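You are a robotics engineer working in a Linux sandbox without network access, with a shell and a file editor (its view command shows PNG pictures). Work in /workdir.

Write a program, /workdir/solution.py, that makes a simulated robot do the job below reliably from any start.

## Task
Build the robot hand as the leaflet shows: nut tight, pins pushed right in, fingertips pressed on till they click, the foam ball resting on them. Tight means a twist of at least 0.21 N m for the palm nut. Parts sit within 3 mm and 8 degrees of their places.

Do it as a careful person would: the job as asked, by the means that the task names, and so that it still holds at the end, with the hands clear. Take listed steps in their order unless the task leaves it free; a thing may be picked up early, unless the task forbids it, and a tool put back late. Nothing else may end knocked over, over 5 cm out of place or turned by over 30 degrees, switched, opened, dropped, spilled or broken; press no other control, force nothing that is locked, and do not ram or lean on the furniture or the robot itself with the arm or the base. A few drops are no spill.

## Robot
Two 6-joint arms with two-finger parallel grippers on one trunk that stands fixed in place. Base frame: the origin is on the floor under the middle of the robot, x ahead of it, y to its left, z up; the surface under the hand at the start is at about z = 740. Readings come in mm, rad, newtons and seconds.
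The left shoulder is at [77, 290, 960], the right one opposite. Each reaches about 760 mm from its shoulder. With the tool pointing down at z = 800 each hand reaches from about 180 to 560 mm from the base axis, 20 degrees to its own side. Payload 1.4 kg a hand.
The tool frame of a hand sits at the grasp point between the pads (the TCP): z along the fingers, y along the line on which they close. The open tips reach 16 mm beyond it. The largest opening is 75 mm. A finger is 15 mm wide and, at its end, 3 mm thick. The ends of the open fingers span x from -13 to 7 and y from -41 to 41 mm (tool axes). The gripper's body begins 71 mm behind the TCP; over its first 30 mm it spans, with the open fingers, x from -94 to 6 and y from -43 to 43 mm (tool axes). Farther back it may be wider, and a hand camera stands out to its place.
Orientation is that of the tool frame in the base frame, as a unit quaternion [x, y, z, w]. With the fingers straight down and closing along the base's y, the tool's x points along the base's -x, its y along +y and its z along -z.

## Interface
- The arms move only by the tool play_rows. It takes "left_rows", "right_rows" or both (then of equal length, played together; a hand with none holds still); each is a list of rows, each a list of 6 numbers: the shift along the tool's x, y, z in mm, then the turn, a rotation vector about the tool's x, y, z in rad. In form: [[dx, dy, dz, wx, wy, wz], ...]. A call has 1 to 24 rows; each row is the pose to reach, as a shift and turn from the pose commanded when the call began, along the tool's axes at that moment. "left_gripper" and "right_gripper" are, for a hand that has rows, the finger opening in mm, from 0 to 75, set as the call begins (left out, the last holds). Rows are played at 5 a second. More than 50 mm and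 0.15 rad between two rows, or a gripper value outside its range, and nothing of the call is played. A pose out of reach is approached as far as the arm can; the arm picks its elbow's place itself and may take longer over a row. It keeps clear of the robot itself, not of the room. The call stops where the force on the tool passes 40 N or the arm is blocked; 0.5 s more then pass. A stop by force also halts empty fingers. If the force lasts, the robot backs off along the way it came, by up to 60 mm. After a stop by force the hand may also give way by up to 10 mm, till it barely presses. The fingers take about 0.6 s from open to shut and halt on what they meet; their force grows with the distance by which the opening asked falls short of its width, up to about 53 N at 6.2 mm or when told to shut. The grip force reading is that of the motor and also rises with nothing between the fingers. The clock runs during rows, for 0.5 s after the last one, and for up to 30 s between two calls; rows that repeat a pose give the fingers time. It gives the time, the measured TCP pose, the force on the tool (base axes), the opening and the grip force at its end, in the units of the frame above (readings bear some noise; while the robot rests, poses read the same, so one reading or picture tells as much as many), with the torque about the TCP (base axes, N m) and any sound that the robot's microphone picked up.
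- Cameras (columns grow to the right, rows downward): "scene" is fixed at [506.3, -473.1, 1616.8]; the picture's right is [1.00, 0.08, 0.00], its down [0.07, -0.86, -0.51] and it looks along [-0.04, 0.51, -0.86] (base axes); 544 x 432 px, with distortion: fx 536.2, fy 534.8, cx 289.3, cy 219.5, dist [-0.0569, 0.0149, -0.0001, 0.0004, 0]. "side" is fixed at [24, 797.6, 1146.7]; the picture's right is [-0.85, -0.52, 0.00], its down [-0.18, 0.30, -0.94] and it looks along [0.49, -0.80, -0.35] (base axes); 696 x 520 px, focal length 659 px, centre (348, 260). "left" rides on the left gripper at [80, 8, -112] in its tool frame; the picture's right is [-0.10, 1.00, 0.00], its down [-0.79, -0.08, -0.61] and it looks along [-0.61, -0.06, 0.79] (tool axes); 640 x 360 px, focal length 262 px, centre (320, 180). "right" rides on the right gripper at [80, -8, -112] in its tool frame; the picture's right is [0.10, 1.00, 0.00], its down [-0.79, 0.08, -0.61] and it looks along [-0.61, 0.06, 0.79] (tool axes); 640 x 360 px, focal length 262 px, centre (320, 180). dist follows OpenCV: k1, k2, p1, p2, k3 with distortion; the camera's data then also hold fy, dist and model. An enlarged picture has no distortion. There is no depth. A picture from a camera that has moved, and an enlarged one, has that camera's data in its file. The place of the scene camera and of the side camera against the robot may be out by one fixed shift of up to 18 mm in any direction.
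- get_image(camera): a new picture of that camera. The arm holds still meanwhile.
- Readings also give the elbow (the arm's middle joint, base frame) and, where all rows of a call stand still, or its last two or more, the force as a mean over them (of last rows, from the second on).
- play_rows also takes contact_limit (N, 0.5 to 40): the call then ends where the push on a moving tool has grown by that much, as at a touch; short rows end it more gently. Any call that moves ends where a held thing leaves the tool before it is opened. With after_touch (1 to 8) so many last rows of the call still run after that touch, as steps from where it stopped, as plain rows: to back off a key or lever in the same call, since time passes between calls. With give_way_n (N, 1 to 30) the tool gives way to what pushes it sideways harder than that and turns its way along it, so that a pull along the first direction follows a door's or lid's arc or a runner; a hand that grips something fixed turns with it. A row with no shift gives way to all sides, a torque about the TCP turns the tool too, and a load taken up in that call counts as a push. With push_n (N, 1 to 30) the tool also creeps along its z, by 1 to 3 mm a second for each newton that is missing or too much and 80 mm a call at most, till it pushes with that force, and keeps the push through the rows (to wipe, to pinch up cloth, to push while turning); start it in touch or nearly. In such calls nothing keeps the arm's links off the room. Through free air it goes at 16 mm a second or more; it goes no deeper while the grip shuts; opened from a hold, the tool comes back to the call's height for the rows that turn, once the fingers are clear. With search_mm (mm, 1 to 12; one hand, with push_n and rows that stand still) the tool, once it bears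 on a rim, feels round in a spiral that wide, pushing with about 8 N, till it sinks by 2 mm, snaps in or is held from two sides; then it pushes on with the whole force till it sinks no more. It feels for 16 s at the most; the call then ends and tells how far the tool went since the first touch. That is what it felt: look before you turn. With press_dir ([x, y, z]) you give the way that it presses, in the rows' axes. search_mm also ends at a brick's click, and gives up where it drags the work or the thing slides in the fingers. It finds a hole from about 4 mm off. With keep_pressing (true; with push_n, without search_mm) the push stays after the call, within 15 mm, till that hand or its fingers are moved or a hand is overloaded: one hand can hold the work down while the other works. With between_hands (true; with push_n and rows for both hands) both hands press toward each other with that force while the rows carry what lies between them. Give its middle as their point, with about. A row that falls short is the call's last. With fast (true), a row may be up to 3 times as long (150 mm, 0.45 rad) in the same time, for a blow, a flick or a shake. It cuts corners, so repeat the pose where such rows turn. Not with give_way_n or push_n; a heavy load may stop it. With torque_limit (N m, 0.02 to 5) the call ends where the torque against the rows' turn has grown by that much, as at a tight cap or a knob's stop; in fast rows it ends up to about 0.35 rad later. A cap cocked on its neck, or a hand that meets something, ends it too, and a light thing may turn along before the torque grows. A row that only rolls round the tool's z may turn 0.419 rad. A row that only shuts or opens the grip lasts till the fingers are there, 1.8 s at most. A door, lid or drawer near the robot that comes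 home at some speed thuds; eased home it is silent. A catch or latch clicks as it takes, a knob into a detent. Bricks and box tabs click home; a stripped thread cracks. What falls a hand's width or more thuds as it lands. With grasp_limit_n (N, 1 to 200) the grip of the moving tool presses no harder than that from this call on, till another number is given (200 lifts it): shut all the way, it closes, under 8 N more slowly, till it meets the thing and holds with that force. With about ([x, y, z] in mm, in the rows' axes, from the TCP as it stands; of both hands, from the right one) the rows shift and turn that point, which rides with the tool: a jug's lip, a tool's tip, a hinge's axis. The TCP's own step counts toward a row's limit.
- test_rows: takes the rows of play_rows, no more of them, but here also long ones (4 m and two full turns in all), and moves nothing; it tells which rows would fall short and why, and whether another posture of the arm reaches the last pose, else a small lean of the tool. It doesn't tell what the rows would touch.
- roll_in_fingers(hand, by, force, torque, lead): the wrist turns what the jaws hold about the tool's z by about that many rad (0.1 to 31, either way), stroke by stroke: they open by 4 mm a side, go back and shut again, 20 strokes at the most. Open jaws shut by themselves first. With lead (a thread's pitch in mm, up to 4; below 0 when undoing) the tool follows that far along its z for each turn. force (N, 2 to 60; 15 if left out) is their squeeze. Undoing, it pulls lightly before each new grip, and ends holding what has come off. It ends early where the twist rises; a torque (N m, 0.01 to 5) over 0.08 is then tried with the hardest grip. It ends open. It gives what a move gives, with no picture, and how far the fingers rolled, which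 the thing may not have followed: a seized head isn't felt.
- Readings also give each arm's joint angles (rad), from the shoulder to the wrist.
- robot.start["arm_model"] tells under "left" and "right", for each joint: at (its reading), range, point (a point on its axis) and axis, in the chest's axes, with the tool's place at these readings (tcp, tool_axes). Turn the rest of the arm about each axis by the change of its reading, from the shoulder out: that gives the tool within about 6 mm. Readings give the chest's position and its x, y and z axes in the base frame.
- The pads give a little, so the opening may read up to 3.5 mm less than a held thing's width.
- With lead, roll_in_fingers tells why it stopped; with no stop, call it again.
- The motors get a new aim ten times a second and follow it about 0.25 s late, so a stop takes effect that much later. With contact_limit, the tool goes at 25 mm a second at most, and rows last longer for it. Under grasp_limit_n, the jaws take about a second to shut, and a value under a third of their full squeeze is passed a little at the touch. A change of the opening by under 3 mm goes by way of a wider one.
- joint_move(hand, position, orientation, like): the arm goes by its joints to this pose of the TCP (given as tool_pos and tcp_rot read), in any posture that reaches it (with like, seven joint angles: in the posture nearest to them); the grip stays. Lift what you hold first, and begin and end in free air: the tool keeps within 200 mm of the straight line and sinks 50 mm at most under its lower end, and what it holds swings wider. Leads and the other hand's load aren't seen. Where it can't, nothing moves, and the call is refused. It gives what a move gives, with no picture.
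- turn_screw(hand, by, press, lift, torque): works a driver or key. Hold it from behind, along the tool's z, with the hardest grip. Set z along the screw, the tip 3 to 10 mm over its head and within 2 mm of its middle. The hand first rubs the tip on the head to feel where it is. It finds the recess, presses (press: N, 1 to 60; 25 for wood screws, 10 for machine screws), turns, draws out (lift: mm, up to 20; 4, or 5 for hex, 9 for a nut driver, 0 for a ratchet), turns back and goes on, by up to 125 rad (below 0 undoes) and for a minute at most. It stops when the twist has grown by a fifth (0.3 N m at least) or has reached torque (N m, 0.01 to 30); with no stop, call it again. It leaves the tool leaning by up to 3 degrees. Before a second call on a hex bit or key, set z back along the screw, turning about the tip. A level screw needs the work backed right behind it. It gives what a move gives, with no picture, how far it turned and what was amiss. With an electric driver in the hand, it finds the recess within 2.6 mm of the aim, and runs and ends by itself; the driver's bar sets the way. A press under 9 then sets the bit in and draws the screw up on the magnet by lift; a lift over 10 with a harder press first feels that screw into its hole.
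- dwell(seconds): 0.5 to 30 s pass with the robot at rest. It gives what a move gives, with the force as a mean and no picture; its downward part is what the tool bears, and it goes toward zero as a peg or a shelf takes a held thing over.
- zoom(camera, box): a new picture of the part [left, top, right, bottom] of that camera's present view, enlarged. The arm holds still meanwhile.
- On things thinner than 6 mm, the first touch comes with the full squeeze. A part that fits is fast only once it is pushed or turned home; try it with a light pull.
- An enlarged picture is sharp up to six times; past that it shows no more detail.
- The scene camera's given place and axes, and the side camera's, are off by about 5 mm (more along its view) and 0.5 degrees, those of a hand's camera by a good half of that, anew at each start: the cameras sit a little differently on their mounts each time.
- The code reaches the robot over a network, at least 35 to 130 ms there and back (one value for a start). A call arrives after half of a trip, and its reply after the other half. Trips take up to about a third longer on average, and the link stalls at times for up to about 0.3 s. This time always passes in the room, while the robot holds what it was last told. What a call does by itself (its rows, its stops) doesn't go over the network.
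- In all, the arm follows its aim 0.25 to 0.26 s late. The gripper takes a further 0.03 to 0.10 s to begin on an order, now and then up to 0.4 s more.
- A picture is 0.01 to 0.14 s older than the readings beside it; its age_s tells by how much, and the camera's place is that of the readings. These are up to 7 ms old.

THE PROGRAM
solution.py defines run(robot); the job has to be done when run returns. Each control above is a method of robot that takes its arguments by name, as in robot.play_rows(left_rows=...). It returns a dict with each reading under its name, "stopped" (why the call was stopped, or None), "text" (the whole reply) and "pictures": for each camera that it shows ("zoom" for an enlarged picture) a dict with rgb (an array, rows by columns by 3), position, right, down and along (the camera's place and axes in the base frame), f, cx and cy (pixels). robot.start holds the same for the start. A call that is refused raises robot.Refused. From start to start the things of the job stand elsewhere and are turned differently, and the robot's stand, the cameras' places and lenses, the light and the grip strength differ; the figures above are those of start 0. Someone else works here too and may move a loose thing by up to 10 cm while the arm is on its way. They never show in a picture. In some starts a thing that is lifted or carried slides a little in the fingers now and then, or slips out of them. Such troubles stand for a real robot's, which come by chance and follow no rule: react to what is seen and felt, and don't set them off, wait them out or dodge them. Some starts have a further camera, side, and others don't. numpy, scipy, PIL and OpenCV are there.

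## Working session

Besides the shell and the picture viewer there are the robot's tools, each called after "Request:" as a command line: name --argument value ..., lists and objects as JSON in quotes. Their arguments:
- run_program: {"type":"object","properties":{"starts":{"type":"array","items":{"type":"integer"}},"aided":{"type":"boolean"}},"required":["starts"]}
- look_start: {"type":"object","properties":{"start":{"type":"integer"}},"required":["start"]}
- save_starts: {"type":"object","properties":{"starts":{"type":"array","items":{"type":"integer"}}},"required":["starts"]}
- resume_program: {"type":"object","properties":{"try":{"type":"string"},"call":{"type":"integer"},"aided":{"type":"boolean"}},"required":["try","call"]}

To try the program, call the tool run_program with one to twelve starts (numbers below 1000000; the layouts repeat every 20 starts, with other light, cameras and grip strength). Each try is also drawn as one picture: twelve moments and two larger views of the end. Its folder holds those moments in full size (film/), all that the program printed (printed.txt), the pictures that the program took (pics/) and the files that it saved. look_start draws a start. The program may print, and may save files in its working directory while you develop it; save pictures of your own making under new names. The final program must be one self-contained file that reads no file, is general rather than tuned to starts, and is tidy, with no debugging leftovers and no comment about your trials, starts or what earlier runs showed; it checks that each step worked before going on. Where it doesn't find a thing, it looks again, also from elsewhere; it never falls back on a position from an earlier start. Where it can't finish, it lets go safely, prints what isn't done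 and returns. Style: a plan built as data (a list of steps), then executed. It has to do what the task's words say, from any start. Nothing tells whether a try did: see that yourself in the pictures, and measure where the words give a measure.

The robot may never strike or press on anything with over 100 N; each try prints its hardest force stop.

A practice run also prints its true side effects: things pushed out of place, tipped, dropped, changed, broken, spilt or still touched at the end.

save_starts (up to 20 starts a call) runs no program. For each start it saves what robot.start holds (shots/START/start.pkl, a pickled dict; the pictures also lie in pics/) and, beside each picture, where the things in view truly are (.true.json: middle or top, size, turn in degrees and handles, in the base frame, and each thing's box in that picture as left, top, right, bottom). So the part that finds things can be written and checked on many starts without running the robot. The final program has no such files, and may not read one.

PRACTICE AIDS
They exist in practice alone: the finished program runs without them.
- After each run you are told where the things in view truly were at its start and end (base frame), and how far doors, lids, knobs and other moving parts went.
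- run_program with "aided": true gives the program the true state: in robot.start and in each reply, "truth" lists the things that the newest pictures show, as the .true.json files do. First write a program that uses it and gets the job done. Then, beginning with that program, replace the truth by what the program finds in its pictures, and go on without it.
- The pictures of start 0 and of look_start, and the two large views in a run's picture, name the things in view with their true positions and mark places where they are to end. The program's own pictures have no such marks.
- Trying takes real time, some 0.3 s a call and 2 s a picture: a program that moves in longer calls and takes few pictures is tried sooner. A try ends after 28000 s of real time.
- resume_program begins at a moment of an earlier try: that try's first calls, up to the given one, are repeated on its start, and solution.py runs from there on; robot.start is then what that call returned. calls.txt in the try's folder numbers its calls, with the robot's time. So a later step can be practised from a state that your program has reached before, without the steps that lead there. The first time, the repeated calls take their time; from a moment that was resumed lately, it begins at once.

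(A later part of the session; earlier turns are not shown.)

```bash
cd /workdir && wc -l src/*.py && cat src/a_*.py src/b_*.py src/c_*.py
```

```text
  165 src/a_geometry.py
  143 src/b_shapes.py
  168 src/c_parts.py
  218 src/d_fit.py
  197 src/e_arm.py
   72 src/f_find.py
  148 src/g_reach.py
  156 src/h_bench.py
  398 src/i_work.py
  269 src/j_plan.py
 1934 total
"""Builds the robot hand of the leaflet: motors, palm plate, nut, fingers, pins, fingertips, ball.

Every part has a small solid model. Its edges are fitted to the pictures, so that the held part and
its seat are measured by the same hand camera, and the arm's own errors drop out.
Lengths are in mm, angles in rad, poses are 4 x 4 matrices.
"""
from contextlib import suppress
from copy import copy
from dataclasses import dataclass, replace
from functools import cached_property, partial
from itertools import permutations, product

import cv2
import numpy as np
from scipy.optimize import least_squares
from scipy.spatial import ConvexHull
from scipy.spatial.distance import cdist
from scipy.spatial.transform import Rotation

TABLE = 740.0
DEG = np.pi / 180
THIRD = 2 * np.pi / 3
EX, EY, EZ = np.eye(3)


# ---------------------------------------------------------------- poses

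def unit(v):
    v = np.asarray(v, float)
    return v / np.maximum(np.linalg.norm(v, axis=-1, keepdims=True), 1e-12)


def pose(rotation, position=(0, 0, 0)):
    T = np.eye(4)
    T[:3, :3], T[:3, 3] = rotation, position
    return T


def shift(x=0.0, y=0.0, z=0.0):
    return pose(np.eye(3), (x, y, z))


def turn(rotvec):
    return pose(cv2.Rodrigues(np.asarray(rotvec, float))[0])


def inv(T):
    return pose(T[:3, :3].T, -T[:3, :3].T @ T[:3, 3])


def carry(T, points):
    return np.asarray(points, float) @ T[:3, :3].T + T[:3, 3]


def from_row(row):
    return shift(*row[:3]) @ turn(row[3:])


def to_row(T):
    return np.r_[T[:3, 3], Rotation.from_matrix(T[:3, :3]).as_rotvec()]


def gap(A, B):
    """Distance and angle between two poses."""
    row = to_row(inv(A) @ B)
    return np.linalg.norm(row[:3]), np.linalg.norm(row[3:])


def blend(A, B, share):
    return A @ from_row(share * to_row(inv(A) @ B))


def heading(v):
    return np.arctan2(v[1], v[0])


def wrap(angle, period=2 * np.pi):
    return (angle + period / 2) % period - period / 2


def angle_between(a, b):
    return np.arccos(np.clip(unit(a) @ unit(b), -1, 1))


def swing(a, b):
    """The least turn that takes direction a to direction b."""
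    return turn(unit(np.cross(a, b)) * angle_between(a, b))


def spun(T, centre, axis, degrees):
    return [shift(*centre) @ turn(axis * angle * DEG) @ shift(*-centre) @ T for angle in degrees]


def standing(x, y, yaw=0.0, z=TABLE):
    return shift(x, y, z) @ turn(EZ * yaw)


# ---------------------------------------------------------------- arm kinematics

class Chain:
    """The six joints of an arm: a turret, three pitch joints, a side swing and a roll."""
    USED = [0, 1, 3, 4, 5, 6]

    def __init__(self, model, chest):
        self.rest = np.array(model["at"])[self.USED]
        self.low, self.high = np.array(model["range"])[self.USED].T
        self.points = np.array(model["point"])[self.USED] + chest
        self.axes = unit(np.array(model["axis"])[self.USED])
        axes = Rotation.from_matrix(np.array(model["tool_axes"]).T).as_matrix()
        self.tool = pose(axes, np.array(model["tcp"]) + chest)
        wrist = self.points[5] + self.axes[5] * ((self.points[4] - self.points[5]) @ self.axes[5])
        self.wrist = carry(inv(self.tool), wrist)
        self.foot = self.points[0, :2]
        self.offset = np.linalg.norm(self.points[1, :2] - self.foot)
        self.upper, self.fore, self.drop = np.linalg.norm(np.diff([*self.points[1:4], wrist], axis=0), axis=1)
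        self.zero = self._angles(self.tool[None])[0]
        nudged = np.array([self.forward(self.rest + 0.01 * e) for e in np.eye(6)])
        self.sign = np.sign(np.diag(self._angles(nudged) - self.zero))

    def links(self, q):
        """How far each link has moved from its rest pose."""
        T, moved = np.eye(4), []
        for point, axis, angle in zip(self.points, self.axes, q - self.rest):
            R = cv2.Rodrigues(axis * angle)[0]
            T = T @ pose(R, point - R @ point)
            moved.append(T)
        return moved

    def forward(self, q):
        return self.links(q)[-1] @ self.tool

    def jacobian(self, q, point=(0, 0, 0)):
        """The shift (m) and turn of a point of the tool for a turn of each joint, in the base's axes."""
        links = np.array(self.links(q))
        axes = np.einsum("jab,jb->ja", links[:, :3, :3], self.axes)
        points = np.einsum("jab,jb->ja", links[:, :3, :3], self.points) + links[:, :3, 3]
        return np.c_[np.cross(axes, carry(links[-1] @ self.tool, point) - points) / 1000, axes].T

    def _angles(self, T):
        x, z = T[:, :3, 0], T[:, :3, 2]
        wrist = T[:, :3, :3] @ self.wrist + T[:, :3, 3]
        flat = wrist[:, :2] - self.foot
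        out = np.c_[unit(flat), np.zeros(len(T))]
        side = np.cross(EZ, out)
        pitch = np.arctan2((z * out).sum(1), -z[:, 2])
        lean = np.arcsin(np.clip((z * side).sum(1), -1, 1))
        inward = -(out * np.cos(pitch)[:, None] + EZ * np.sin(pitch)[:, None])
        roll = np.arctan2((np.cross(inward, x) * z).sum(1), (inward * x).sum(1))
        r = np.linalg.norm(flat, axis=1) - self.offset - self.drop * np.sin(pitch)
        h = wrist[:, 2] - self.points[1, 2] + self.drop * np.cos(pitch)
        cosine = (r * r + h * h - self.upper ** 2 - self.fore ** 2) / (2 * self.upper * self.fore)
        elbow = np.where(np.abs(cosine) < 1.04, np.arccos(np.clip(cosine, -1, 0.997)), np.nan)
        shoulder = np.arctan2(r, h) - np.arctan2(self.fore * np.sin(elbow), self.upper + self.fore * np.cos(elbow))
        return np.c_[np.arctan2(flat[:, 1], flat[:, 0]), shoulder, elbow, -pitch - shoulder - elbow, lean, roll]

    def inverse(self, T):
        """Joint angles for one pose or many; NaN where the arm is too short."""
        q = self.rest + self.sign * (self._angles(np.reshape(T, (-1, 4, 4))) - self.zero)
        return q.reshape(np.shape(T)[:-2] + (6,))

    def slack(self, q):
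        """The least angle that any joint has left; below zero it is out of reach."""
        room = np.minimum(q - self.low, self.high - q)
        room[..., 2] -= 0.48
        return np.nan_to_num(room.min(-1), nan=-1.0)


# ---------------------------------------------------------------- solid models

EYE = np.eye(4)


def spread(length):
    """Shares of a length, about one to the millimetre."""
    count = max(2, round(length))
    return (np.arange(count) + 0.5) / count


def circle(radius, z, angles):
    return np.c_[radius * np.cos(angles), radius * np.sin(angles), np.full(len(angles), float(z))]


def corners(xs, ys, zs):
    return np.array([(x, y, z) for x in xs for y in ys for z in zs], float)


class Shape:
    """Convex solids, edges (point, tangent), flanks (centre, axis, radius, slope) and globes (centre, radius)."""

    def __init__(self):
        self.solids, self.edges, self.flanks, self.globes = [], [], [], []

    def solid(self, points):
        points = np.asarray(points, float)
        planes = np.unique(ConvexHull(points).equations.round(4), axis=0)
        self.solids.append((planes, points))
        return self

    def line(self, *points, closed=False):
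        points = np.array(points + points[:closed], float)
            along = a + np.outer(spread(np.linalg.norm(b - a)), b - a)
            self.edges.append(np.c_[along, np.tile(unit(b - a), (len(along), 1))])
        return self

    def rings(self, *rings):
        for radius, z in rings:
            angles = 2 * np.pi * spread(2 * np.pi * radius)
            self.edges.append(np.c_[circle(radius, z, angles), circle(1, 0, angles + np.pi / 2)])
        return self

    def flank(self, *profile):
        for (r0, z0), (r1, z1) in zip(profile, profile[1:]):
            self.flanks.append(np.array([(0, 0, z0 + s * (z1 - z0), *EZ, r0 + s * (r1 - r0), (r1 - r0) / (z1 - z0))
                                         for s in spread(np.hypot(r1 - r0, z1 - z0))]))
        return self

    def round(self, *profile, sides=14):
        return self.solid(np.vstack([circle(r, z, 2 * np.pi * np.arange(sides) / sides) for r, z in profile]))

    def lathe(self, *profile):
        return self.round(*profile).flank(*profile)

    def globe(self, radius, z):
        self.globes.append((EZ * z, radius))
        angles = np.linspace(-1.4, 1.4, 7)
        return self.round(*zip(radius * np.cos(angles), z + radius * np.sin(angles)))

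    def tube(self, inner, outer, bottom, top, sides=12):
        for k in range(sides):
            angles = 2 * np.pi * np.array([k - 0.05, k + 1.05]) / sides
            self.solid(np.vstack([circle(r, z, angles) for r in (inner * 1.045, outer) for z in (bottom, top)]))
        return self

    def add(self, other, T=EYE, swell=0.0):
        R = T[:3, :3]
        for planes, points in other.solids:
            normals = planes[:, :3] @ R.T
            self.solids.append((np.c_[normals, planes[:, 3] - swell - normals @ T[:3, 3]], carry(T, points)))
        self.edges += [np.c_[carry(T, e[:, :3]), e[:, 3:] @ R.T] for e in other.edges]
        self.flanks += [np.c_[carry(T, f[:, :3]), f[:, 3:6] @ R.T, f[:, 6:]] for f in other.flanks]
        self.globes += [(carry(T, centre), radius) for centre, radius in other.globes]
        return self

    def around(self, other, count=3):
        for k in range(count):
            self.add(other, turn(EZ * 2 * np.pi * k / count))
        return self

    def points(self):
        return np.vstack([points for _, points in self.solids])

    def skin(self, grain=4.0):
        """Points about a grain apart all over the solids."""
        found = [self.points()]
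        for _, points in self.solids:
            for a, b, c in points[ConvexHull(points).simplices]:
                count = 1 + int(1.5 * np.linalg.norm([b - a, c - a, c - b], axis=1).max() / grain)
                u, v = np.array(np.triu_indices(count + 1)) / count
                found.append(np.outer(u, a) + np.outer(v - u, b) + np.outer(1 - v, c))
        found = np.vstack(found)
        found = found[np.unique(np.round(found / grain).astype(int) @ (1, 1000, 1000000), return_index=True)[1]]
        return found[self.distance(found) > -1]

    def _planes(self):
        sizes = [len(planes) for planes, _ in self.solids]
        return np.vstack([planes for planes, _ in self.solids]).astype(np.float32), np.cumsum([0] + sizes[:-1])

    def distance(self, points):
        """A lower bound of each point's distance from the solids; below zero inside."""
        planes, starts = self._planes()
        heights = np.asarray(points, np.float32) @ planes[:, :3].T + planes[:, 3]
        return np.maximum.reduceat(heights, starts, axis=-1).min(-1)

    def hides(self, points, eye, swell=-0.15):
        """Which of the points the solids hide from the eye."""
        if not self.solids or not len(points):
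            return np.zeros(len(points), bool)
        planes, starts = self._planes()
        near = points.astype(np.float32) @ planes[:, :3].T + (planes[:, 3] - swell)
        far = (planes[:, :3] @ eye + planes[:, 3] - swell).astype(np.float32)
        with np.errstate(divide="ignore", invalid="ignore"):
            cut = near / (near - far)
        enter = np.where(near > 0, np.where(far > 0, 2, cut), 0)
        leave = np.where((far > 0) & (near <= 0), cut, 1)
        return (np.maximum.reduceat(enter, starts, axis=1) < np.minimum.reduceat(leave, starts, axis=1)).any(1)

    def outline(self, eye):
        """Points, tangents and curve numbers of all edges and silhouettes, hidden ones too."""
        curves = list(self.edges)
        for flank in self.flanks:
            centre, axis, radius, slope = flank[:, :3], flank[:, 3:6], flank[:, 6:7], flank[:, 7:]
            height = ((eye - centre) * axis).sum(1, keepdims=True)
            toward = eye - centre - height * axis
            cosine = (radius + slope * height) / np.maximum(np.linalg.norm(toward, axis=1, keepdims=True), 1e-6)
            sine, toward = np.sqrt(np.maximum(1 - cosine ** 2, 0)), unit(toward)
            across = np.cross(axis, toward)
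            both = []
            for side in (1, -1):
                out = cosine * toward + side * sine * across
                both.append(np.c_[centre + radius * out, side * unit(axis + slope * out)][sine[:, 0] > 0])
            curves.append(np.vstack(both))
        for centre, radius in self.globes:
            rise = radius ** 2 / max(np.linalg.norm(eye - centre), radius + 1)
            rim = Shape().rings((np.sqrt(radius ** 2 - rise ** 2), rise))
            curves += Shape().add(rim, shift(*centre) @ swing(EZ, eye - centre)).edges
        stack = np.vstack(curves)
        return stack[:, :3], stack[:, 3:], np.repeat(np.arange(len(curves)), [len(c) for c in curves])


# ---------------------------------------------------------------- the parts and the gripper

DOWN = pose(np.diag([-1.0, 1, -1]))
QUARTER, FLAT = turn(EZ * 90 * DEG), turn(-EY * 90 * DEG)
JAW_TIP = 14.9
PEG = shift(-31.95, 0, 86.35)
GREEN, LIGHT, DARK, BLUE, RED, ORANGE, BRASS, WOOD, KNOWN = range(9)


def base_shape():
    cup = Shape().tube(13.2, 16.5, 30, 46).rings((13.2, 46), (16.5, 46.9), (16.5, 30)).flank((16.5, 30), (16.5, 46.9))
    shape = Shape().round((61, 0), (61, 12), sides=24).rings((61, 11.5), (61, 1.3))
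    shape.round((45.85, 12), (45.85, 27.8), (43.7, 30), sides=24).flank((45.85, 12), (45.85, 27.8))
    shape.rings((45.85, 12), (45.85, 27.8)).around(Shape().add(cup, shift(23)))
    shape.around(Shape().add(Shape().rings((1.12, 13.5)), turn(EZ * 30 * DEG) @ shift(54)), 6)
    return shape.lathe((4, 30), (4, 91.7)).rings((2.96, 92.9))


def motor_shape():
    shape = Shape().lathe((13, 0.55), (13, 41.35)).lathe((2.95, 42.1), (2.95, 47.7), (1.8, 49))
    return shape.rings((13, 0.55), (13.27, 20.8), (13.27, 27), (13, 29.8), (13, 41.35), (2.95, 42.1), (1.8, 49))


def plate_shape():
    half, thick, top = 14.5, 7.2, 30.8
    arm = Shape().solid(corners((0, 67), (-half, half), (0, thick))).solid(corners((39, 67), (-half, half), (thick, top)))
    for z in (0, thick):
        arm.line((11, -half, z), (67, -half, z), (67, half, z), (11, half, z))
    for x, y, _ in corners((39, 67), (-half, half), (0,)):
        arm.line((x, y, thick), (x, y, top))
    for box in (((39, 67), (-half, half), (top,)), ((43.7, 62.3), (-7.35, 7.35), (top,))):
        arm.line(*corners(*box)[[0, 1, 3, 2]], closed=True)
    arm.add(Shape().rings((3.9, thick)), shift(23)).add(Shape().rings((3.7, half)), shift(53, 0, 21) @ turn(EX * 90 * DEG))
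    return Shape().around(arm).rings((4.35, thick))


def nut_shape():
    return Shape().lathe((14, 3), (14, 13.5)).round((8, 0), (8, 3)).rings((14, 3), (13.9, 13.5), (4.3, 14))


def finger_shape():
    outline = np.array([(7, 0), (7, 26.6), (21.6, 56.6), (-24.2, 86.35), (-39.9, 86.35), (-39.9, 78.65),
                        (5.05, 52.7), (-7, 26), (-7, 0)])
    faces = [np.insert(outline, 1, y, axis=1) for y in (-6.97, 6.97)]
    shape = Shape().line(*faces[0], closed=True).line(*faces[1], closed=True)
    for a, b in zip(*faces):
        shape.line(a, b)
    for link in ([0, 1, 7, 8], [1, 2, 6, 7], [2, 3, 4, 5, 6]):
        shape.solid(np.vstack([face[link] for face in faces]))
    shape.add(Shape().lathe((2.95, 0), (2.95, 8.15), (2, 9)).rings((2.95, 0), (2.95, 8.15)), PEG)
    return shape.add(Shape().rings((6.1, -7.3), (6.1, 7.3)), shift(12, 0, 55) @ turn(EX * 90 * DEG))


def pin_shape():
    ends = [circle(9.06, z, (30 + 60 * np.arange(6)) * DEG) for z in (0.1, 15.8)]
    shape = Shape().solid(np.vstack(ends)).line(*ends[0], closed=True).line(*ends[1], closed=True)
    for a, b in zip(*ends):
        shape.line(a, b)
    return shape.lathe((1.4, -27.7), (2.95, -26), (2.95, 0.1)).rings((1.4, -27.7), (2.95, -26), (2.95, 0.1))


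def jaw_shape():
    inner = [(5.49, 0, JAW_TIP), (5.8, 0, 0.8), (6.03, 3.22, -51.4)]
    outer = [(5.49, 2.97, JAW_TIP), (5.99, 7.56, -12.4), (6.07, 21.63, -46.1)]
    rear = [(-6.18, 0, JAW_TIP), (-26.7, 0.5, -9.4), (-45.6, 2.1, -29.4)]
    shape = Shape().line(*outer).line(outer[0], inner[0], *rear)
    shape.solid(inner[:2] + outer[:2] + rear[:2] + [(-6.18, 2.97, JAW_TIP), (-26.7, 6, -9.4)])
    shape.solid(inner[1:] + outer[1:] + rear[1:] + [(-45.6, 14, -29.4), (-26.7, 6, -9.4), (-45.6, 21.6, -51.4)])
    return shape.solid([rear[2], (-45.6, 14, -29.4), inner[2], outer[2], *corners((-94, 6), (3.3, 21.6), (-62, -71))])


JAW, MIRROR = jaw_shape(), np.diag([1.0, -1, 1, 1])


def jaws(opening):
    return Shape().add(JAW, shift(0, opening / 2)).add(JAW, shift(0, -opening / 2) @ MIRROR)


def gripper(opening):
    """The jaws, their body, the camera on its stick and the wrist."""
    shape = jaws(opening).solid(corners((-94, 6), (-44, 44), (-101, -71)))
    shape.solid(carry(shift(80, 0, -112) @ turn(-EY * 38 * DEG), corners((-14, 14), (-22, 22), (-28, 0))))
    shape.solid(corners((-5, 85), (-14, 14), (-131, -116)))
    return shape.add(Shape().round((42, -101), (42, -200), sides=8), shift(-44))


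@dataclass(eq=False)
class Grasp:
    """The tool's pose in the part's frame, the part's width there, and how little the grasp is liked."""
    tool: np.ndarray
    width: float
    cost: float


def grasps(place, width, leans=(0, 11, 22, 33, 44, 54, -11, -22, -33, -44), dislike=1.0):
    """Grasps from above a place, leaning about the jaws' line; the jaws' lowest corner is level with it."""
    found = []
    for lean in np.array(leans) * DEG:
        rise = 5.9 * (np.cos(lean) + abs(np.sin(lean)))
        tool = place @ shift(z=rise) @ turn(-EY * lean) @ DOWN @ shift(z=5.9 - JAW_TIP)
        found.append(Grasp(tool, width, lean ** 2 * (dislike if lean > 0 else 1)))
    return found


def either_way(place, width, **more):
    return grasps(place, width, **more) + grasps(place @ turn(EZ * np.pi), width, **more)


@dataclass(eq=False)
class Kind:
    """A sort of part.

    colours: the least share of each; gloss: the share that may mirror the table; fold: its symmetry about z.
    It enters its seat along its own -z and meets it depth mm from home.
    hover: how far over it the open jaws stop to look.
    stages: how far from home it is aimed on its way in, and how far from home it may then still be.
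    rests: the ways in which it can lie on the table, the usual one first.
    """
    name: str
    shape: Shape
    colours: dict
    grasps: list
    count: int = 1
    fold: int = 24
    hover: float = 60.0
    depth: float = 0.0
    stages: tuple = ()
    pushes: tuple = (2.0, 4.0)
    gloss: float = 0.0
    rests: tuple = (EYE,)
    squeeze: float = 200.0
    weight: float = 0.0

    def __post_init__(self):
        points = self.shape.points()
        self.middle = (points.min(0) + points.max(0)) / 2 * (1 if self.fold == 1 else EZ)
        self.radius = np.linalg.norm(points - self.middle, axis=1).max()
        self.turns = np.array([turn(EZ * 2 * np.pi * k / self.fold) for k in range(self.fold)])
        self.skin = self.shape.skin()

    def resting(self, rest, place, step):
        """The poses that look different, a step of yaw apart, with the middle over a place on the table."""
        period = 2 * np.pi / self.fold if abs(rest[2, 2]) > 0.9 else 2 * np.pi
        centred = shift(*-carry(rest, self.middle)[:2]) @ rest
        return [standing(*place[:2], yaw) @ centred for yaw in np.arange(0, period - 0.01 if period > 1 else 0.01, step)]


BASE = Kind("wrist base", base_shape(), {LIGHT: 0.1, DARK: 0.15},
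            [g for k in range(6) for g in grasps(shift(z=60) @ turn(EZ * k * 20 * DEG), 8, (0, 8, 15, 22, 28, 34))],
            fold=3, gloss=0.1, weight=12.3)
MOTOR = Kind("motor", motor_shape(), {LIGHT: 0.01, DARK: 0, BLUE: 0.04}, grasps(shift(z=21), 26),
             count=3, depth=17, stages=((12, 13), (0, 3)), gloss=0.25, rests=(EYE, shift(z=13) @ FLAT), weight=1)
PLATE = Kind("palm plate", plate_shape(), {LIGHT: 0.4}, either_way(shift(53, 0, 11) @ QUARTER, 28),
             fold=3, depth=21, stages=((15, 17), (0, 3)), gloss=0.3, weight=2)
NUT = Kind("palm nut", nut_shape(), {BRASS: 0.6}, grasps(shift(z=3), 28), hover=45, depth=13, stages=((4, 9.5),))
FINGER = Kind("finger", finger_shape(), {BLUE: 0.9}, either_way(shift(z=52), 14),
              count=3, fold=1, hover=65, depth=24, stages=((19, 20), (0, 3)), rests=(shift(z=8) @ turn(-EY * 2 * DEG),))
PIN = Kind("pin", pin_shape(), {RED: 0.4}, either_way(inv(FLAT) @ shift(-9, 0, -5.5), 18.1, dislike=4), count=3, fold=6,
           hover=40, depth=27, stages=((23, 23.5), (14, 16), (0, 8)), pushes=(1.2, 2.8), rests=(shift(z=7.9) @ FLAT,))
TIP = Kind("fingertip", Shape().lathe((8, 0), (8, 12.3)).globe(8, 12.3).rings((8, 0)), {ORANGE: 0.6},
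           grasps(shift(z=3), 16), count=3, hover=45, depth=9, stages=((4, 6),), rests=(EYE, shift(z=8) @ FLAT))
BALL = Kind("foam ball", Shape().globe(24.9, 25), {LIGHT: 0.85}, grasps(shift(z=16), 50), 
            depth=9, stages=((0, 5),), pushes=(0.7,), squeeze=8)
KINDS = (BASE, PLATE, FINGER, BALL, MOTOR, NUT, PIN, TIP)
CLAMPS = either_way(inv(FLAT) @ shift(6, 0, -5) @ QUARTER, 47)
HOLDER = Shape().solid(corners((-13, 13), (-13, 13), (-1, 21)))
```

```bash
cd /workdir && cat src/d_*.py src/e_*.py
```

```text
# ---------------------------------------------------------------- fitting models to pictures

TINTS = ((GREEN, 0, 0), (LIGHT, 0.2, 0.11), (BLUE, -0.03, 0.42), (RED, 0.8, 0.07), (ORANGE, 0.78, -0.35),
         (ORANGE, 0.85, -0.6), (BRASS, 0.25, -0.4), (BRASS, 0.42, -0.55), (WOOD, 0.45, -0.1))


class View:
    """A picture without distortion and the pose of its camera (x right, y down, z ahead)."""

    def __init__(self, picture, T=None):
        rgb = np.ascontiguousarray(picture["rgb"], np.uint8)
        self.f, self.centre = picture["f"], np.array([picture["cx"], picture["cy"]]) - 0.5
        if picture.get("dist") is not None:
            lens = np.array([[self.f, 0, self.centre[0]], [0, self.f, self.centre[1]], [0, 0, 1]])
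            given = lens.copy()
            given[1, 1] = picture.get("fy", self.f)
            rgb = cv2.undistort(rgb, given, np.asarray(picture["dist"], float), None, lens)
        self.rgb, self.size = rgb, np.array(rgb.shape[1::-1])
        self.T = camera_pose(picture) if T is None else T
        logs = cv2.GaussianBlur(np.sqrt(rgb.astype(np.float32) + 8), (0, 0), 0.7)
        self.tones = logs @ np.float32([[0.33, 0.9, -0.4], [0.33, -0.9, -0.4], [0.33, 0, 0.8]])

    @cached_property
    def colours(self):
        """The name of each pixel's colour, with the table's green as the measure of the light."""
        logs = np.log(cv2.GaussianBlur(self.rgb.astype(np.float32), (0, 0), 1) + 6)
        shades = logs @ np.float32([[1, 0, 0.33], [-1, -1, 0.33], [0, 1, 0.33]])
        greenness = -(shades[..., 0] + shades[..., 1]) * (shades[..., 0] - shades[..., 1] < 0.5)
        shades -= np.median(shades[greenness >= np.percentile(greenness, 93) - 0.13], axis=0)
        nearest = np.argmin([((shades[..., :2] - np.float32(t[1:])) ** 2).sum(2) for t in TINTS], axis=0)
        names = np.uint8([t[0] for t in TINTS])[nearest]
        return np.where((names == LIGHT) & (shades[..., 2] < -0.3), np.uint8(DARK), names)

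    def crop(self, centre, radius):
        """The part of the view round a point."""
        half = 1.3 * radius * self.scale(centre)
        middle = np.clip(self.project(centre), 0, self.size)
        low, high = np.int32(np.clip([middle - half, middle + half], 0, self.size))
        part = copy(self)
        part.rgb, part.tones, part.colours = (a[low[1]:high[1], low[0]:high[0]] for a in (self.rgb, self.tones, self.colours))
        part.centre, part.size = self.centre - low, high - low
        return part

    def project(self, points):
        local = carry(inv(self.T), points)
        return self.centre + self.f * local[..., :2] / np.maximum(local[..., 2:], 1)

    def holds(self, pixels, border=2):
        return ((pixels > border) & (pixels < self.size - 1 - border)).all(-1)

    def scale(self, point):
        """Pixels to the millimetre at a point."""
        return self.f / max(carry(inv(self.T), point)[2], 1)

    def on_level(self, pixels, z):
        """Where the rays of these pixels meet a level plane."""
        flat = (np.asarray(pixels, float) - self.centre) / self.f
        rays = flat @ self.T[:3, :2].T + self.T[:3, 2]
        return self.T[:3, 3] + rays * (z - self.T[2, 3]) / np.minimum(rays[..., 2:], -1e-3)


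def camera_pose(picture):
    axes = np.c_[picture["right"], picture["down"], picture["along"]]
    return pose(Rotation.from_matrix(axes).as_matrix(), picture["position"])


def mosaic(robot, camera, count):
    """A camera's whole picture, count times as fine, pieced together from enlarged ones."""
    whole = robot.start["pictures"][camera]
    height, width = whole["rgb"].shape[:2]
    lens = {key: count * whole[key] for key in ("f", "cx", "cy")}
    rgb = np.zeros((count * height, count * width, 3), np.uint8)
    size = np.array([width, height]) * 1.06 / count
    for cell in np.ndindex(count, count):
        corner = ((width, height) - size) * cell / (count - 1)
        tile = robot.zoom(camera=camera, box=[int(v) for v in (*corner, *(corner + size))])["pictures"]["zoom"]
        k = lens["f"] / tile["f"]
        u, v = (lens[key] - 0.5 - k * (tile[key] - 0.5) for key in ("cx", "cy"))
        cv2.warpAffine(np.uint8(tile["rgb"]), np.array([[k, 0, u], [0, k, v]]), rgb.shape[1::-1], rgb,
                       borderMode=cv2.BORDER_TRANSPARENT)
    return {**tile, **lens, "rgb": rgb}


def sample(image, pixels):
    return cv2.remap(image, np.float32(pixels), None, cv2.INTER_LINEAR, borderMode=cv2.BORDER_REPLICATE)


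class Trace:
    """The edges of a shape that a view should show, and the steps of colour found across them."""

    def __init__(self, view, shape, T, screens=(), most=420):
        eye = view.T[:3, 3]
        own_eye = carry(inv(T), eye)
        points, tangents, curves = shape.outline(own_eye)
        keep = np.flatnonzero(view.holds(view.project(carry(T, points))))
        stride = max(len(keep) / (1.7 * most), 1.5 / view.scale(T[:3, 3]), 1)
        keep = keep[(np.arange(int(len(keep) / stride)) * stride).astype(int)]
        for screen in screens:
            keep = keep[~screen.hides(carry(T, points[keep]), eye, 0.3)]
        keep = keep[~shape.hides(points[keep], own_eye)]
        self.view, self.kept, self.points, self.curves = view, keep, points[keep], curves[keep]
        self.pixels = view.project(carry(T, self.points))
        along = unit(view.project(carry(T, self.points + 0.1 * tangents[keep])) - self.pixels)
        self.normals = along[:, ::-1] * (1, -1)
        self.steps = self.strengths = None

    def seek(self, reach):
        """Finds the few strongest steps of colour within reach (pixels) across each edge point."""
        offsets = np.arange(-int(reach) - 2, int(reach) + 3)
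        lines = self.pixels[:, None] + offsets[:, None] * self.normals[:, None]
        along = self.normals[:, None, ::-1] * (1.3, -1.3)
        tones = sum(sample(self.view.tones, lines + k * along) for k in (-1, 0, 1)) / 3
        slope = np.linalg.norm(tones[:, 2:] - tones[:, :-2], axis=2)
        before, here, after = slope[:, :-2], slope[:, 1:-1], slope[:, 2:]
        peaks = np.where((here > before) & (here >= after), here, 0)
        places = offsets[2:-2] + 0.5 * (after - before) / np.maximum(2 * here - before - after, 1e-6)
        best = np.argsort(-peaks, axis=1)[:, :4]
        peaks = np.take_along_axis(peaks, best, 1)
        self.steps = np.where(peaks > 0, np.take_along_axis(places, best, 1), 0)
        self.strengths = peaks ** 2 / (peaks ** 2 + 0.5 ** 2) * np.sqrt(peaks / np.maximum(peaks[:, :1], 1e-6))

    def misses(self, T, blur):
        """How far each edge point lies from its likeliest step (pixels), and the trust in that."""
        moved = ((self.view.project(carry(T, self.points)) - self.pixels) * self.normals).sum(1)
        apart = self.steps - moved[:, None]
        trust = self.strengths * np.exp(-0.5 * (apart / blur) ** 2)
        sharp = trust ** 2 + 1e-30
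        return (apart * sharp).sum(1) / sharp.sum(1), trust.max(1)

    def slopes(self, T):
        """How the edge points move across their edges with a shift and turn along the shape's axes."""
        M = inv(self.view.T) @ T
        local = carry(M, self.points)
        across = np.c_[self.normals, -(self.normals * local[:, :2]).sum(1) / local[:, 2]]
        across = (across * self.view.f / local[:, 2:]) @ M[:3, :3]
        return np.c_[across, np.cross(self.points, across)]

    def equations(self, T, blur):
        """Normal equations for the pose. Each curve may lie a little off as a whole, as chamfers do."""
        miss, trust = self.misses(T, blur)
        rows = np.c_[self.slopes(T), miss]
        weights = trust / (0.6 * blur) ** 2
        system = rows.T @ (rows * weights[:, None])
        member = (self.curves == np.unique(self.curves)[:, None]) * weights
        sums, bias = member @ rows, 0.1 * self.view.scale(T[:3, 3]) + 0.1
        system -= sums.T @ (sums / (member.sum(1) + bias ** -2)[:, None])
        return system[:6, :6], system[:6, 6]


@dataclass
class Fit:
    T: np.ndarray
    doubt: np.ndarray
    score: float = 0.0
    count: int = 0


def doubt(T, frame, shifts, turns):
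    """The covariance of a pose that is known within these mm and degrees along a frame's axes."""
    M = inv(T) @ frame
    R = M[:3, :3]
    spans = np.block([[R, np.cross(M[:3, 3], R.T).T], [np.zeros((3, 3)), R]])
    spans = spans * np.r_[np.ones(3) * shifts, np.ones(3) * turns * DEG]
    return spans @ spans.T


def refine(sights, shape, prior, start=None, reach=2.5):
    """Draws a pose on to the edges in some (view, screens) pairs, from up to reach mm away."""
    T, weight = prior.T if start is None else start, np.linalg.inv(prior.doubt)
    total, traces = weight, []
    for share in (1, 0.45, 0.2):
        traces = [Trace(view, shape, T, screens) for view, screens in sights]
        traces = [trace for trace in traces if len(trace.points) > 8]
        if not traces:
            return Fit(prior.T, prior.doubt)
        spans = [max(3.0, share * reach * trace.view.scale(T[:3, 3])) for trace in traces]
        for trace, span in zip(traces, spans):
            trace.seek(1.3 * span)
        for narrowing in (0.7, 0.6, 0.5, 0.4, 0.33):
            total, pull = weight.copy(), weight @ to_row(inv(T) @ prior.T)
            for trace, span in zip(traces, spans):
                more, more_pull = trace.equations(T, narrowing * span)
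                total, pull = total + more, pull + more_pull
            T = T @ from_row(np.linalg.solve(total, pull))
    trust = np.concatenate([t.misses(T, max(1.0, 0.3 * t.view.scale(T[:3, 3])))[1] for t in traces])
    return Fit(T, np.linalg.inv(total), float(trust.mean()), len(trust))


def slide(view, shape, guesses, screens=(), reach=20.0, grain=1.0, level=False):
    """Slides each guessed pose across the picture to where its edges match best; the best comes first."""
    middle = shape.points().mean(0)
    centre = carry(guesses[0], middle)
    shrink = min(1.0, 1 / (grain * view.scale(centre)))
    span = max(2, round(reach * view.scale(centre) * shrink))
    tones = cv2.resize(view.tones, None, fx=shrink, fy=shrink, interpolation=cv2.INTER_AREA)
    dx, dy = (cv2.Sobel(tones, cv2.CV_32F, *order, scale=0.25) for order in ((1, 0), (0, 1)))
    xx, xy, yy = ((a * b) @ np.ones(3, np.float32) for a, b in ((dx, dx), (dx, dy), (dy, dy)))
    maps = []
    for angle in np.arange(8) * np.pi / 8:
        c, s = float(np.cos(angle)), float(np.sin(angle))
        share = (c * c * xx + 2 * c * s * xy + s * s * yy) / (xx + yy + 0.6)
        maps.append(np.pad(cv2.GaussianBlur(share * share, (0, 0), 0.6), span + 1, constant_values=0.1))
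    found = []
    for T in guesses:
        trace = Trace(view, shape, T, screens, most=220)
        if len(trace.points) < 12:
            continue
        bins = np.round(heading(trace.normals.T) * 8 / np.pi).astype(int) % 8
        cells = np.round((trace.pixels + 0.5) * shrink - 0.5).astype(int)
        votes = sum(maps[b][v + 1:v + 2 * span + 2, u + 1:u + 2 * span + 2] for b, (u, v) in zip(bins, cells))
        v, u = np.unravel_index(votes.argmax(), votes.shape)
        move, here = np.array([u - span, v - span]) / shrink, carry(T, middle)
        there = (view.on_level(view.project(here) + move, here[2]) if level
                 else here + view.T[:3, :2] @ move / view.scale(here))
        found.append((votes.max() / len(bins), shift(*(there - here)) @ T))
    return [T for _, T in sorted(found, key=lambda pair: -pair[0])]


# ---------------------------------------------------------------- one arm and its camera

NO_LOAD = np.zeros(6)


class Setback(Exception):
    """Something went wrong that a fresh attempt may put right."""


class Astray(Setback):
    """A part is not where it should be."""

    def __init__(self, text, part):
        super().__init__(text)
        self.part = part


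def wrench(force=(0, 0, 0), torque=(0, 0, 0)):
    return np.r_[force, torque].astype(float)


def zoom_box(picture, T, centre, radius):
    """The part of a camera's picture that shows a ball of this radius."""
    height, width = picture["rgb"].shape[:2]
    x, y, depth = carry(inv(T), centre)
    scale = picture["f"] / max(depth, 30)
    half = np.array([width / height, 1]) * np.clip(radius * scale, height / 12, height / 2)
    middle = np.clip([picture["cx"] + x * scale, picture["cy"] + y * scale], half, (width, height) - half)
    return [int(round(value)) for value in (*(middle - half), *(middle + half))]


class Arm:
    """Moves in true poses. The errors are the joints' zeros, their sag, and the shift and tilt of the foot."""
    SPRINGS = np.array([80, 80, 80, 10, 10, 10.0])
    USUAL = np.r_[np.zeros(6), 0, 0.015, 0.01, 0.07, 0.05, 0, np.zeros(6)]
    SCATTER = np.r_[np.full(6, 0.06), 0, 0.02, 0.02, 0.04, 0.04, 0, 10, 10, 5, 0.012, 0.012, 0]

    def __init__(self, robot, side):
        self.robot, self.side, self.lens = robot, side, robot.start["pictures"][side]
        self.chain = Chain(robot.start["arm_model"][side], np.array(robot.start["chest position"]))
        self.errors, self.sightings, self.earlier = self.USUAL, [], []
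        self.note(robot.start)
        self.sent, self.goal, self.lead = self.read, self.T, np.zeros(6)
        self.mounts = [to_row(inv(self.read) @ camera_pose(self.lens))]
        self.camera = from_row(self.mounts[0])
        self.held, self.grip, self.load = None, None, NO_LOAD
        self.retreat, self.clear, self.halted, self.heard = None, 75.0, False, ""

    def note(self, reply):
        self.reply = reply
        self.read = pose(Rotation.from_quat(reply[f"{self.side}_tcp_rot"]).as_matrix(), reply[f"{self.side}_tool_pos"])
        self.width = reply[f"{self.side}_grip_width"]

    @property
    def q(self):
        q = self.chain.inverse(self.read)
        return np.array(self.reply[f"{self.side}_joint angles"])[Chain.USED] if np.isnan(q).any() else q

    @property
    def T(self):
        return self.true(self.q)

    def _footing(self, errors):
        return shift(*self.chain.points[0]) @ from_row(errors[12:]) @ shift(*-self.chain.points[0])

    def _levers(self, q):
        return -self.chain.jacobian(q, (-44, 0, -110))[2]

    def true(self, q):
        """Where the tool is when the joints read q."""
        return self._footing(self.errors) @ self.chain.forward(q + self.errors[:6] + self.errors[6:12] * self._levers(q))

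    def rough_joints(self, poses):
        return self.chain.inverse(inv(self._footing(self.errors)) @ poses) - self.errors[:6]

    def slack(self, poses):
        return self.chain.slack(self.rough_joints(poses))

    def joints(self, T):
        """What the joints read when the tool is at T."""
        q = self.rough_joints(T)
        if np.isnan(q).any():
            raise Setback(f"out of the {self.side} arm's reach")
        return q - self.errors[6:12] * self._levers(q)

    def learn(self, T):
        """Takes in that the tool truly is at T now. Sightings from an earlier place may lie a little off together."""
        self.sightings.append((self.q, self._levers(self.q), inv(T)))

        def misses(shares):
            errors = self.USUAL + shares[:18] * self.SCATTER
            footing = self._footing(errors)
            places = (self.sightings, footing), (self.earlier, standing(*shares[18:] * (12, 12, 0.02), 0) @ footing)
            rows = [to_row(back @ foot @ self.chain.forward(q + errors[:6] + errors[6:12] * levers))
                    for sightings, foot in places for q, levers, back in sightings]
            return np.r_[np.ravel(rows / np.repeat([0.5, 0.0025], 3)), shares]

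        self.errors = self.USUAL + least_squares(misses, np.zeros(21), method="lm").x[:18] * self.SCATTER
        self.goal = self.true(self.chain.inverse(self.sent) - self.lead)

    def play(self, path, opening=None, **options):
        """Plays a path of joint angles. Any stop but one on torque is a setback."""
        poses, last = [], self.sent
        for q in path:
            T = self.chain.forward(q)
            count = int(max(np.divide(gap(last, T), (48, 0.145)))) + 1
            poses += [blend(last, T, (k + 1) / count) for k in range(count)]
            last = T
        if opening is not None:
            options[f"{self.side}_gripper"] = float(np.clip(opening, 0, 75))
        for chunk in np.array_split(poses or [self.sent], max(1, -(-len(poses) // 24))):
            rows = [to_row(inv(self.sent) @ T).tolist() for T in chunk]
            self.note(self.robot.play_rows(**{f"{self.side}_rows": rows}, **options))
            self.sent, self.heard = chunk[-1], self.heard + str(self.reply.get("heard", ""))
            if self.reply["stopped"] or "out of reach" in self.reply["text"]:
                self.goal, self.lead, self.load = self.T, np.zeros(6), self.burden()
                self.sent, self.halted = self.chain.forward(self.q + self.strain(self.q, self.load)), True
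                if "torque_limit" not in options:
                    raise Setback(f"the {self.side} arm {self.reply['stopped'] or 'fell short'}")
                return

    def set_jaws(self, opening, squeeze=200.0):
        self.play([], opening, grasp_limit_n=squeeze)

    def burden(self):
        return wrench(EZ * self.held.kind.weight) if self.held else NO_LOAD

    def strain(self, q, load):
        """How far the soft joints have to be led to bear a force and torque at the TCP."""
        return self.chain.jacobian(q).T @ load / self.SPRINGS if load.any() else 0.0

    def follow(self, poses, load=None, **options):
        """Goes through true poses, a row each, while the load that the tool bears changes to load."""
        loads = np.linspace(self.load, self.load if load is None else load, len(poses) + 1)[1:]
        path = [q + self.lead + self.strain(q, part) for q, part in zip(map(self.joints, poses), loads)]
        self.goal, self.load = poses[-1], loads[-1]
        self.play(path, **options)

    def glide(self, T, step=12.0, rows=1, **options):
        """Goes in a straight line, at most step mm a row."""
        count = max(rows, int(max(np.divide(gap(self.goal, T), (step, step / 120)))) + 1)
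        self.follow([blend(self.goal, T, (k + 1) / count) for k in range(count)], **options)

    def settle(self, T, within=1.0, step=12.0):
        """Goes to T and leads the joints against their friction till the readings agree."""
        if T is not self.goal:
            self.glide(T, step)
        for _ in range(3):
            if gap(self.T, T)[0] < within:
                break
            self.lead = np.clip(self.lead + 0.7 * (self.joints(T) - self.q), -0.03, 0.03)
            self.follow([T])

    def back_off(self):
        """Leaves close quarters for the pose of retreat; with no part held, eases off and opens first."""
        if self.retreat is not None:
            if not self.held:
                self.lead = np.zeros(6)
                self.follow([self.T] * 3, NO_LOAD)
                self.set_jaws(self.clear)
            retreat, self.retreat = self.retreat, None
            self.glide(retreat, load=self.burden())

    def sweep(self, path, opening=None):
        """Travels along a path of joint angles."""
        self.lead, self.goal = np.zeros(6), self.true(path[-1])
        self.play([q + self.strain(q, self.load) for q in path], opening)
        if self.halted and not self.held:
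            self.halted = False
            if max(np.divide(gap(self.sent, self.read), (6, 0.03))) > 1:
                self.sent = self.read
                self.play(path[-1:])

    def look(self, centre=None, radius=None):
        """A view from the hand, enlarged round a point if one is given."""
        if centre is None:
            picture = self.robot.get_image(camera=self.side)["pictures"][self.side]
        else:
            box = zoom_box(self.lens, self.T @ self.camera, centre, radius)
            picture = self.robot.zoom(camera=self.side, box=box)["pictures"]["zoom"]
        self.note(self.reply)
        self.mounts.append(to_row(inv(self.read) @ camera_pose(picture)))
        self.read = camera_pose(picture) @ inv(from_row(np.median(self.mounts[:9], axis=0)))
        return View(picture, self.T @ self.camera)

    def find_camera(self):
        """Measures how the camera sits on the gripper from the jaws' outlines."""
        fit = Fit(EYE, doubt(EYE, self.camera, 2.5, 0.2))
        for opening in (75, 45, 15):
            self.set_jaws(opening)
            view, shape = self.look(self.T[:3, 3], 32), jaws(self.width)
            view.T = self.camera
            start = fit.T if fit.count else slide(view, shape, [EYE], reach=8)[0]
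            fit = refine([(view, ())], shape, fit, start)
        self.camera = inv(fit.T) @ self.camera
```

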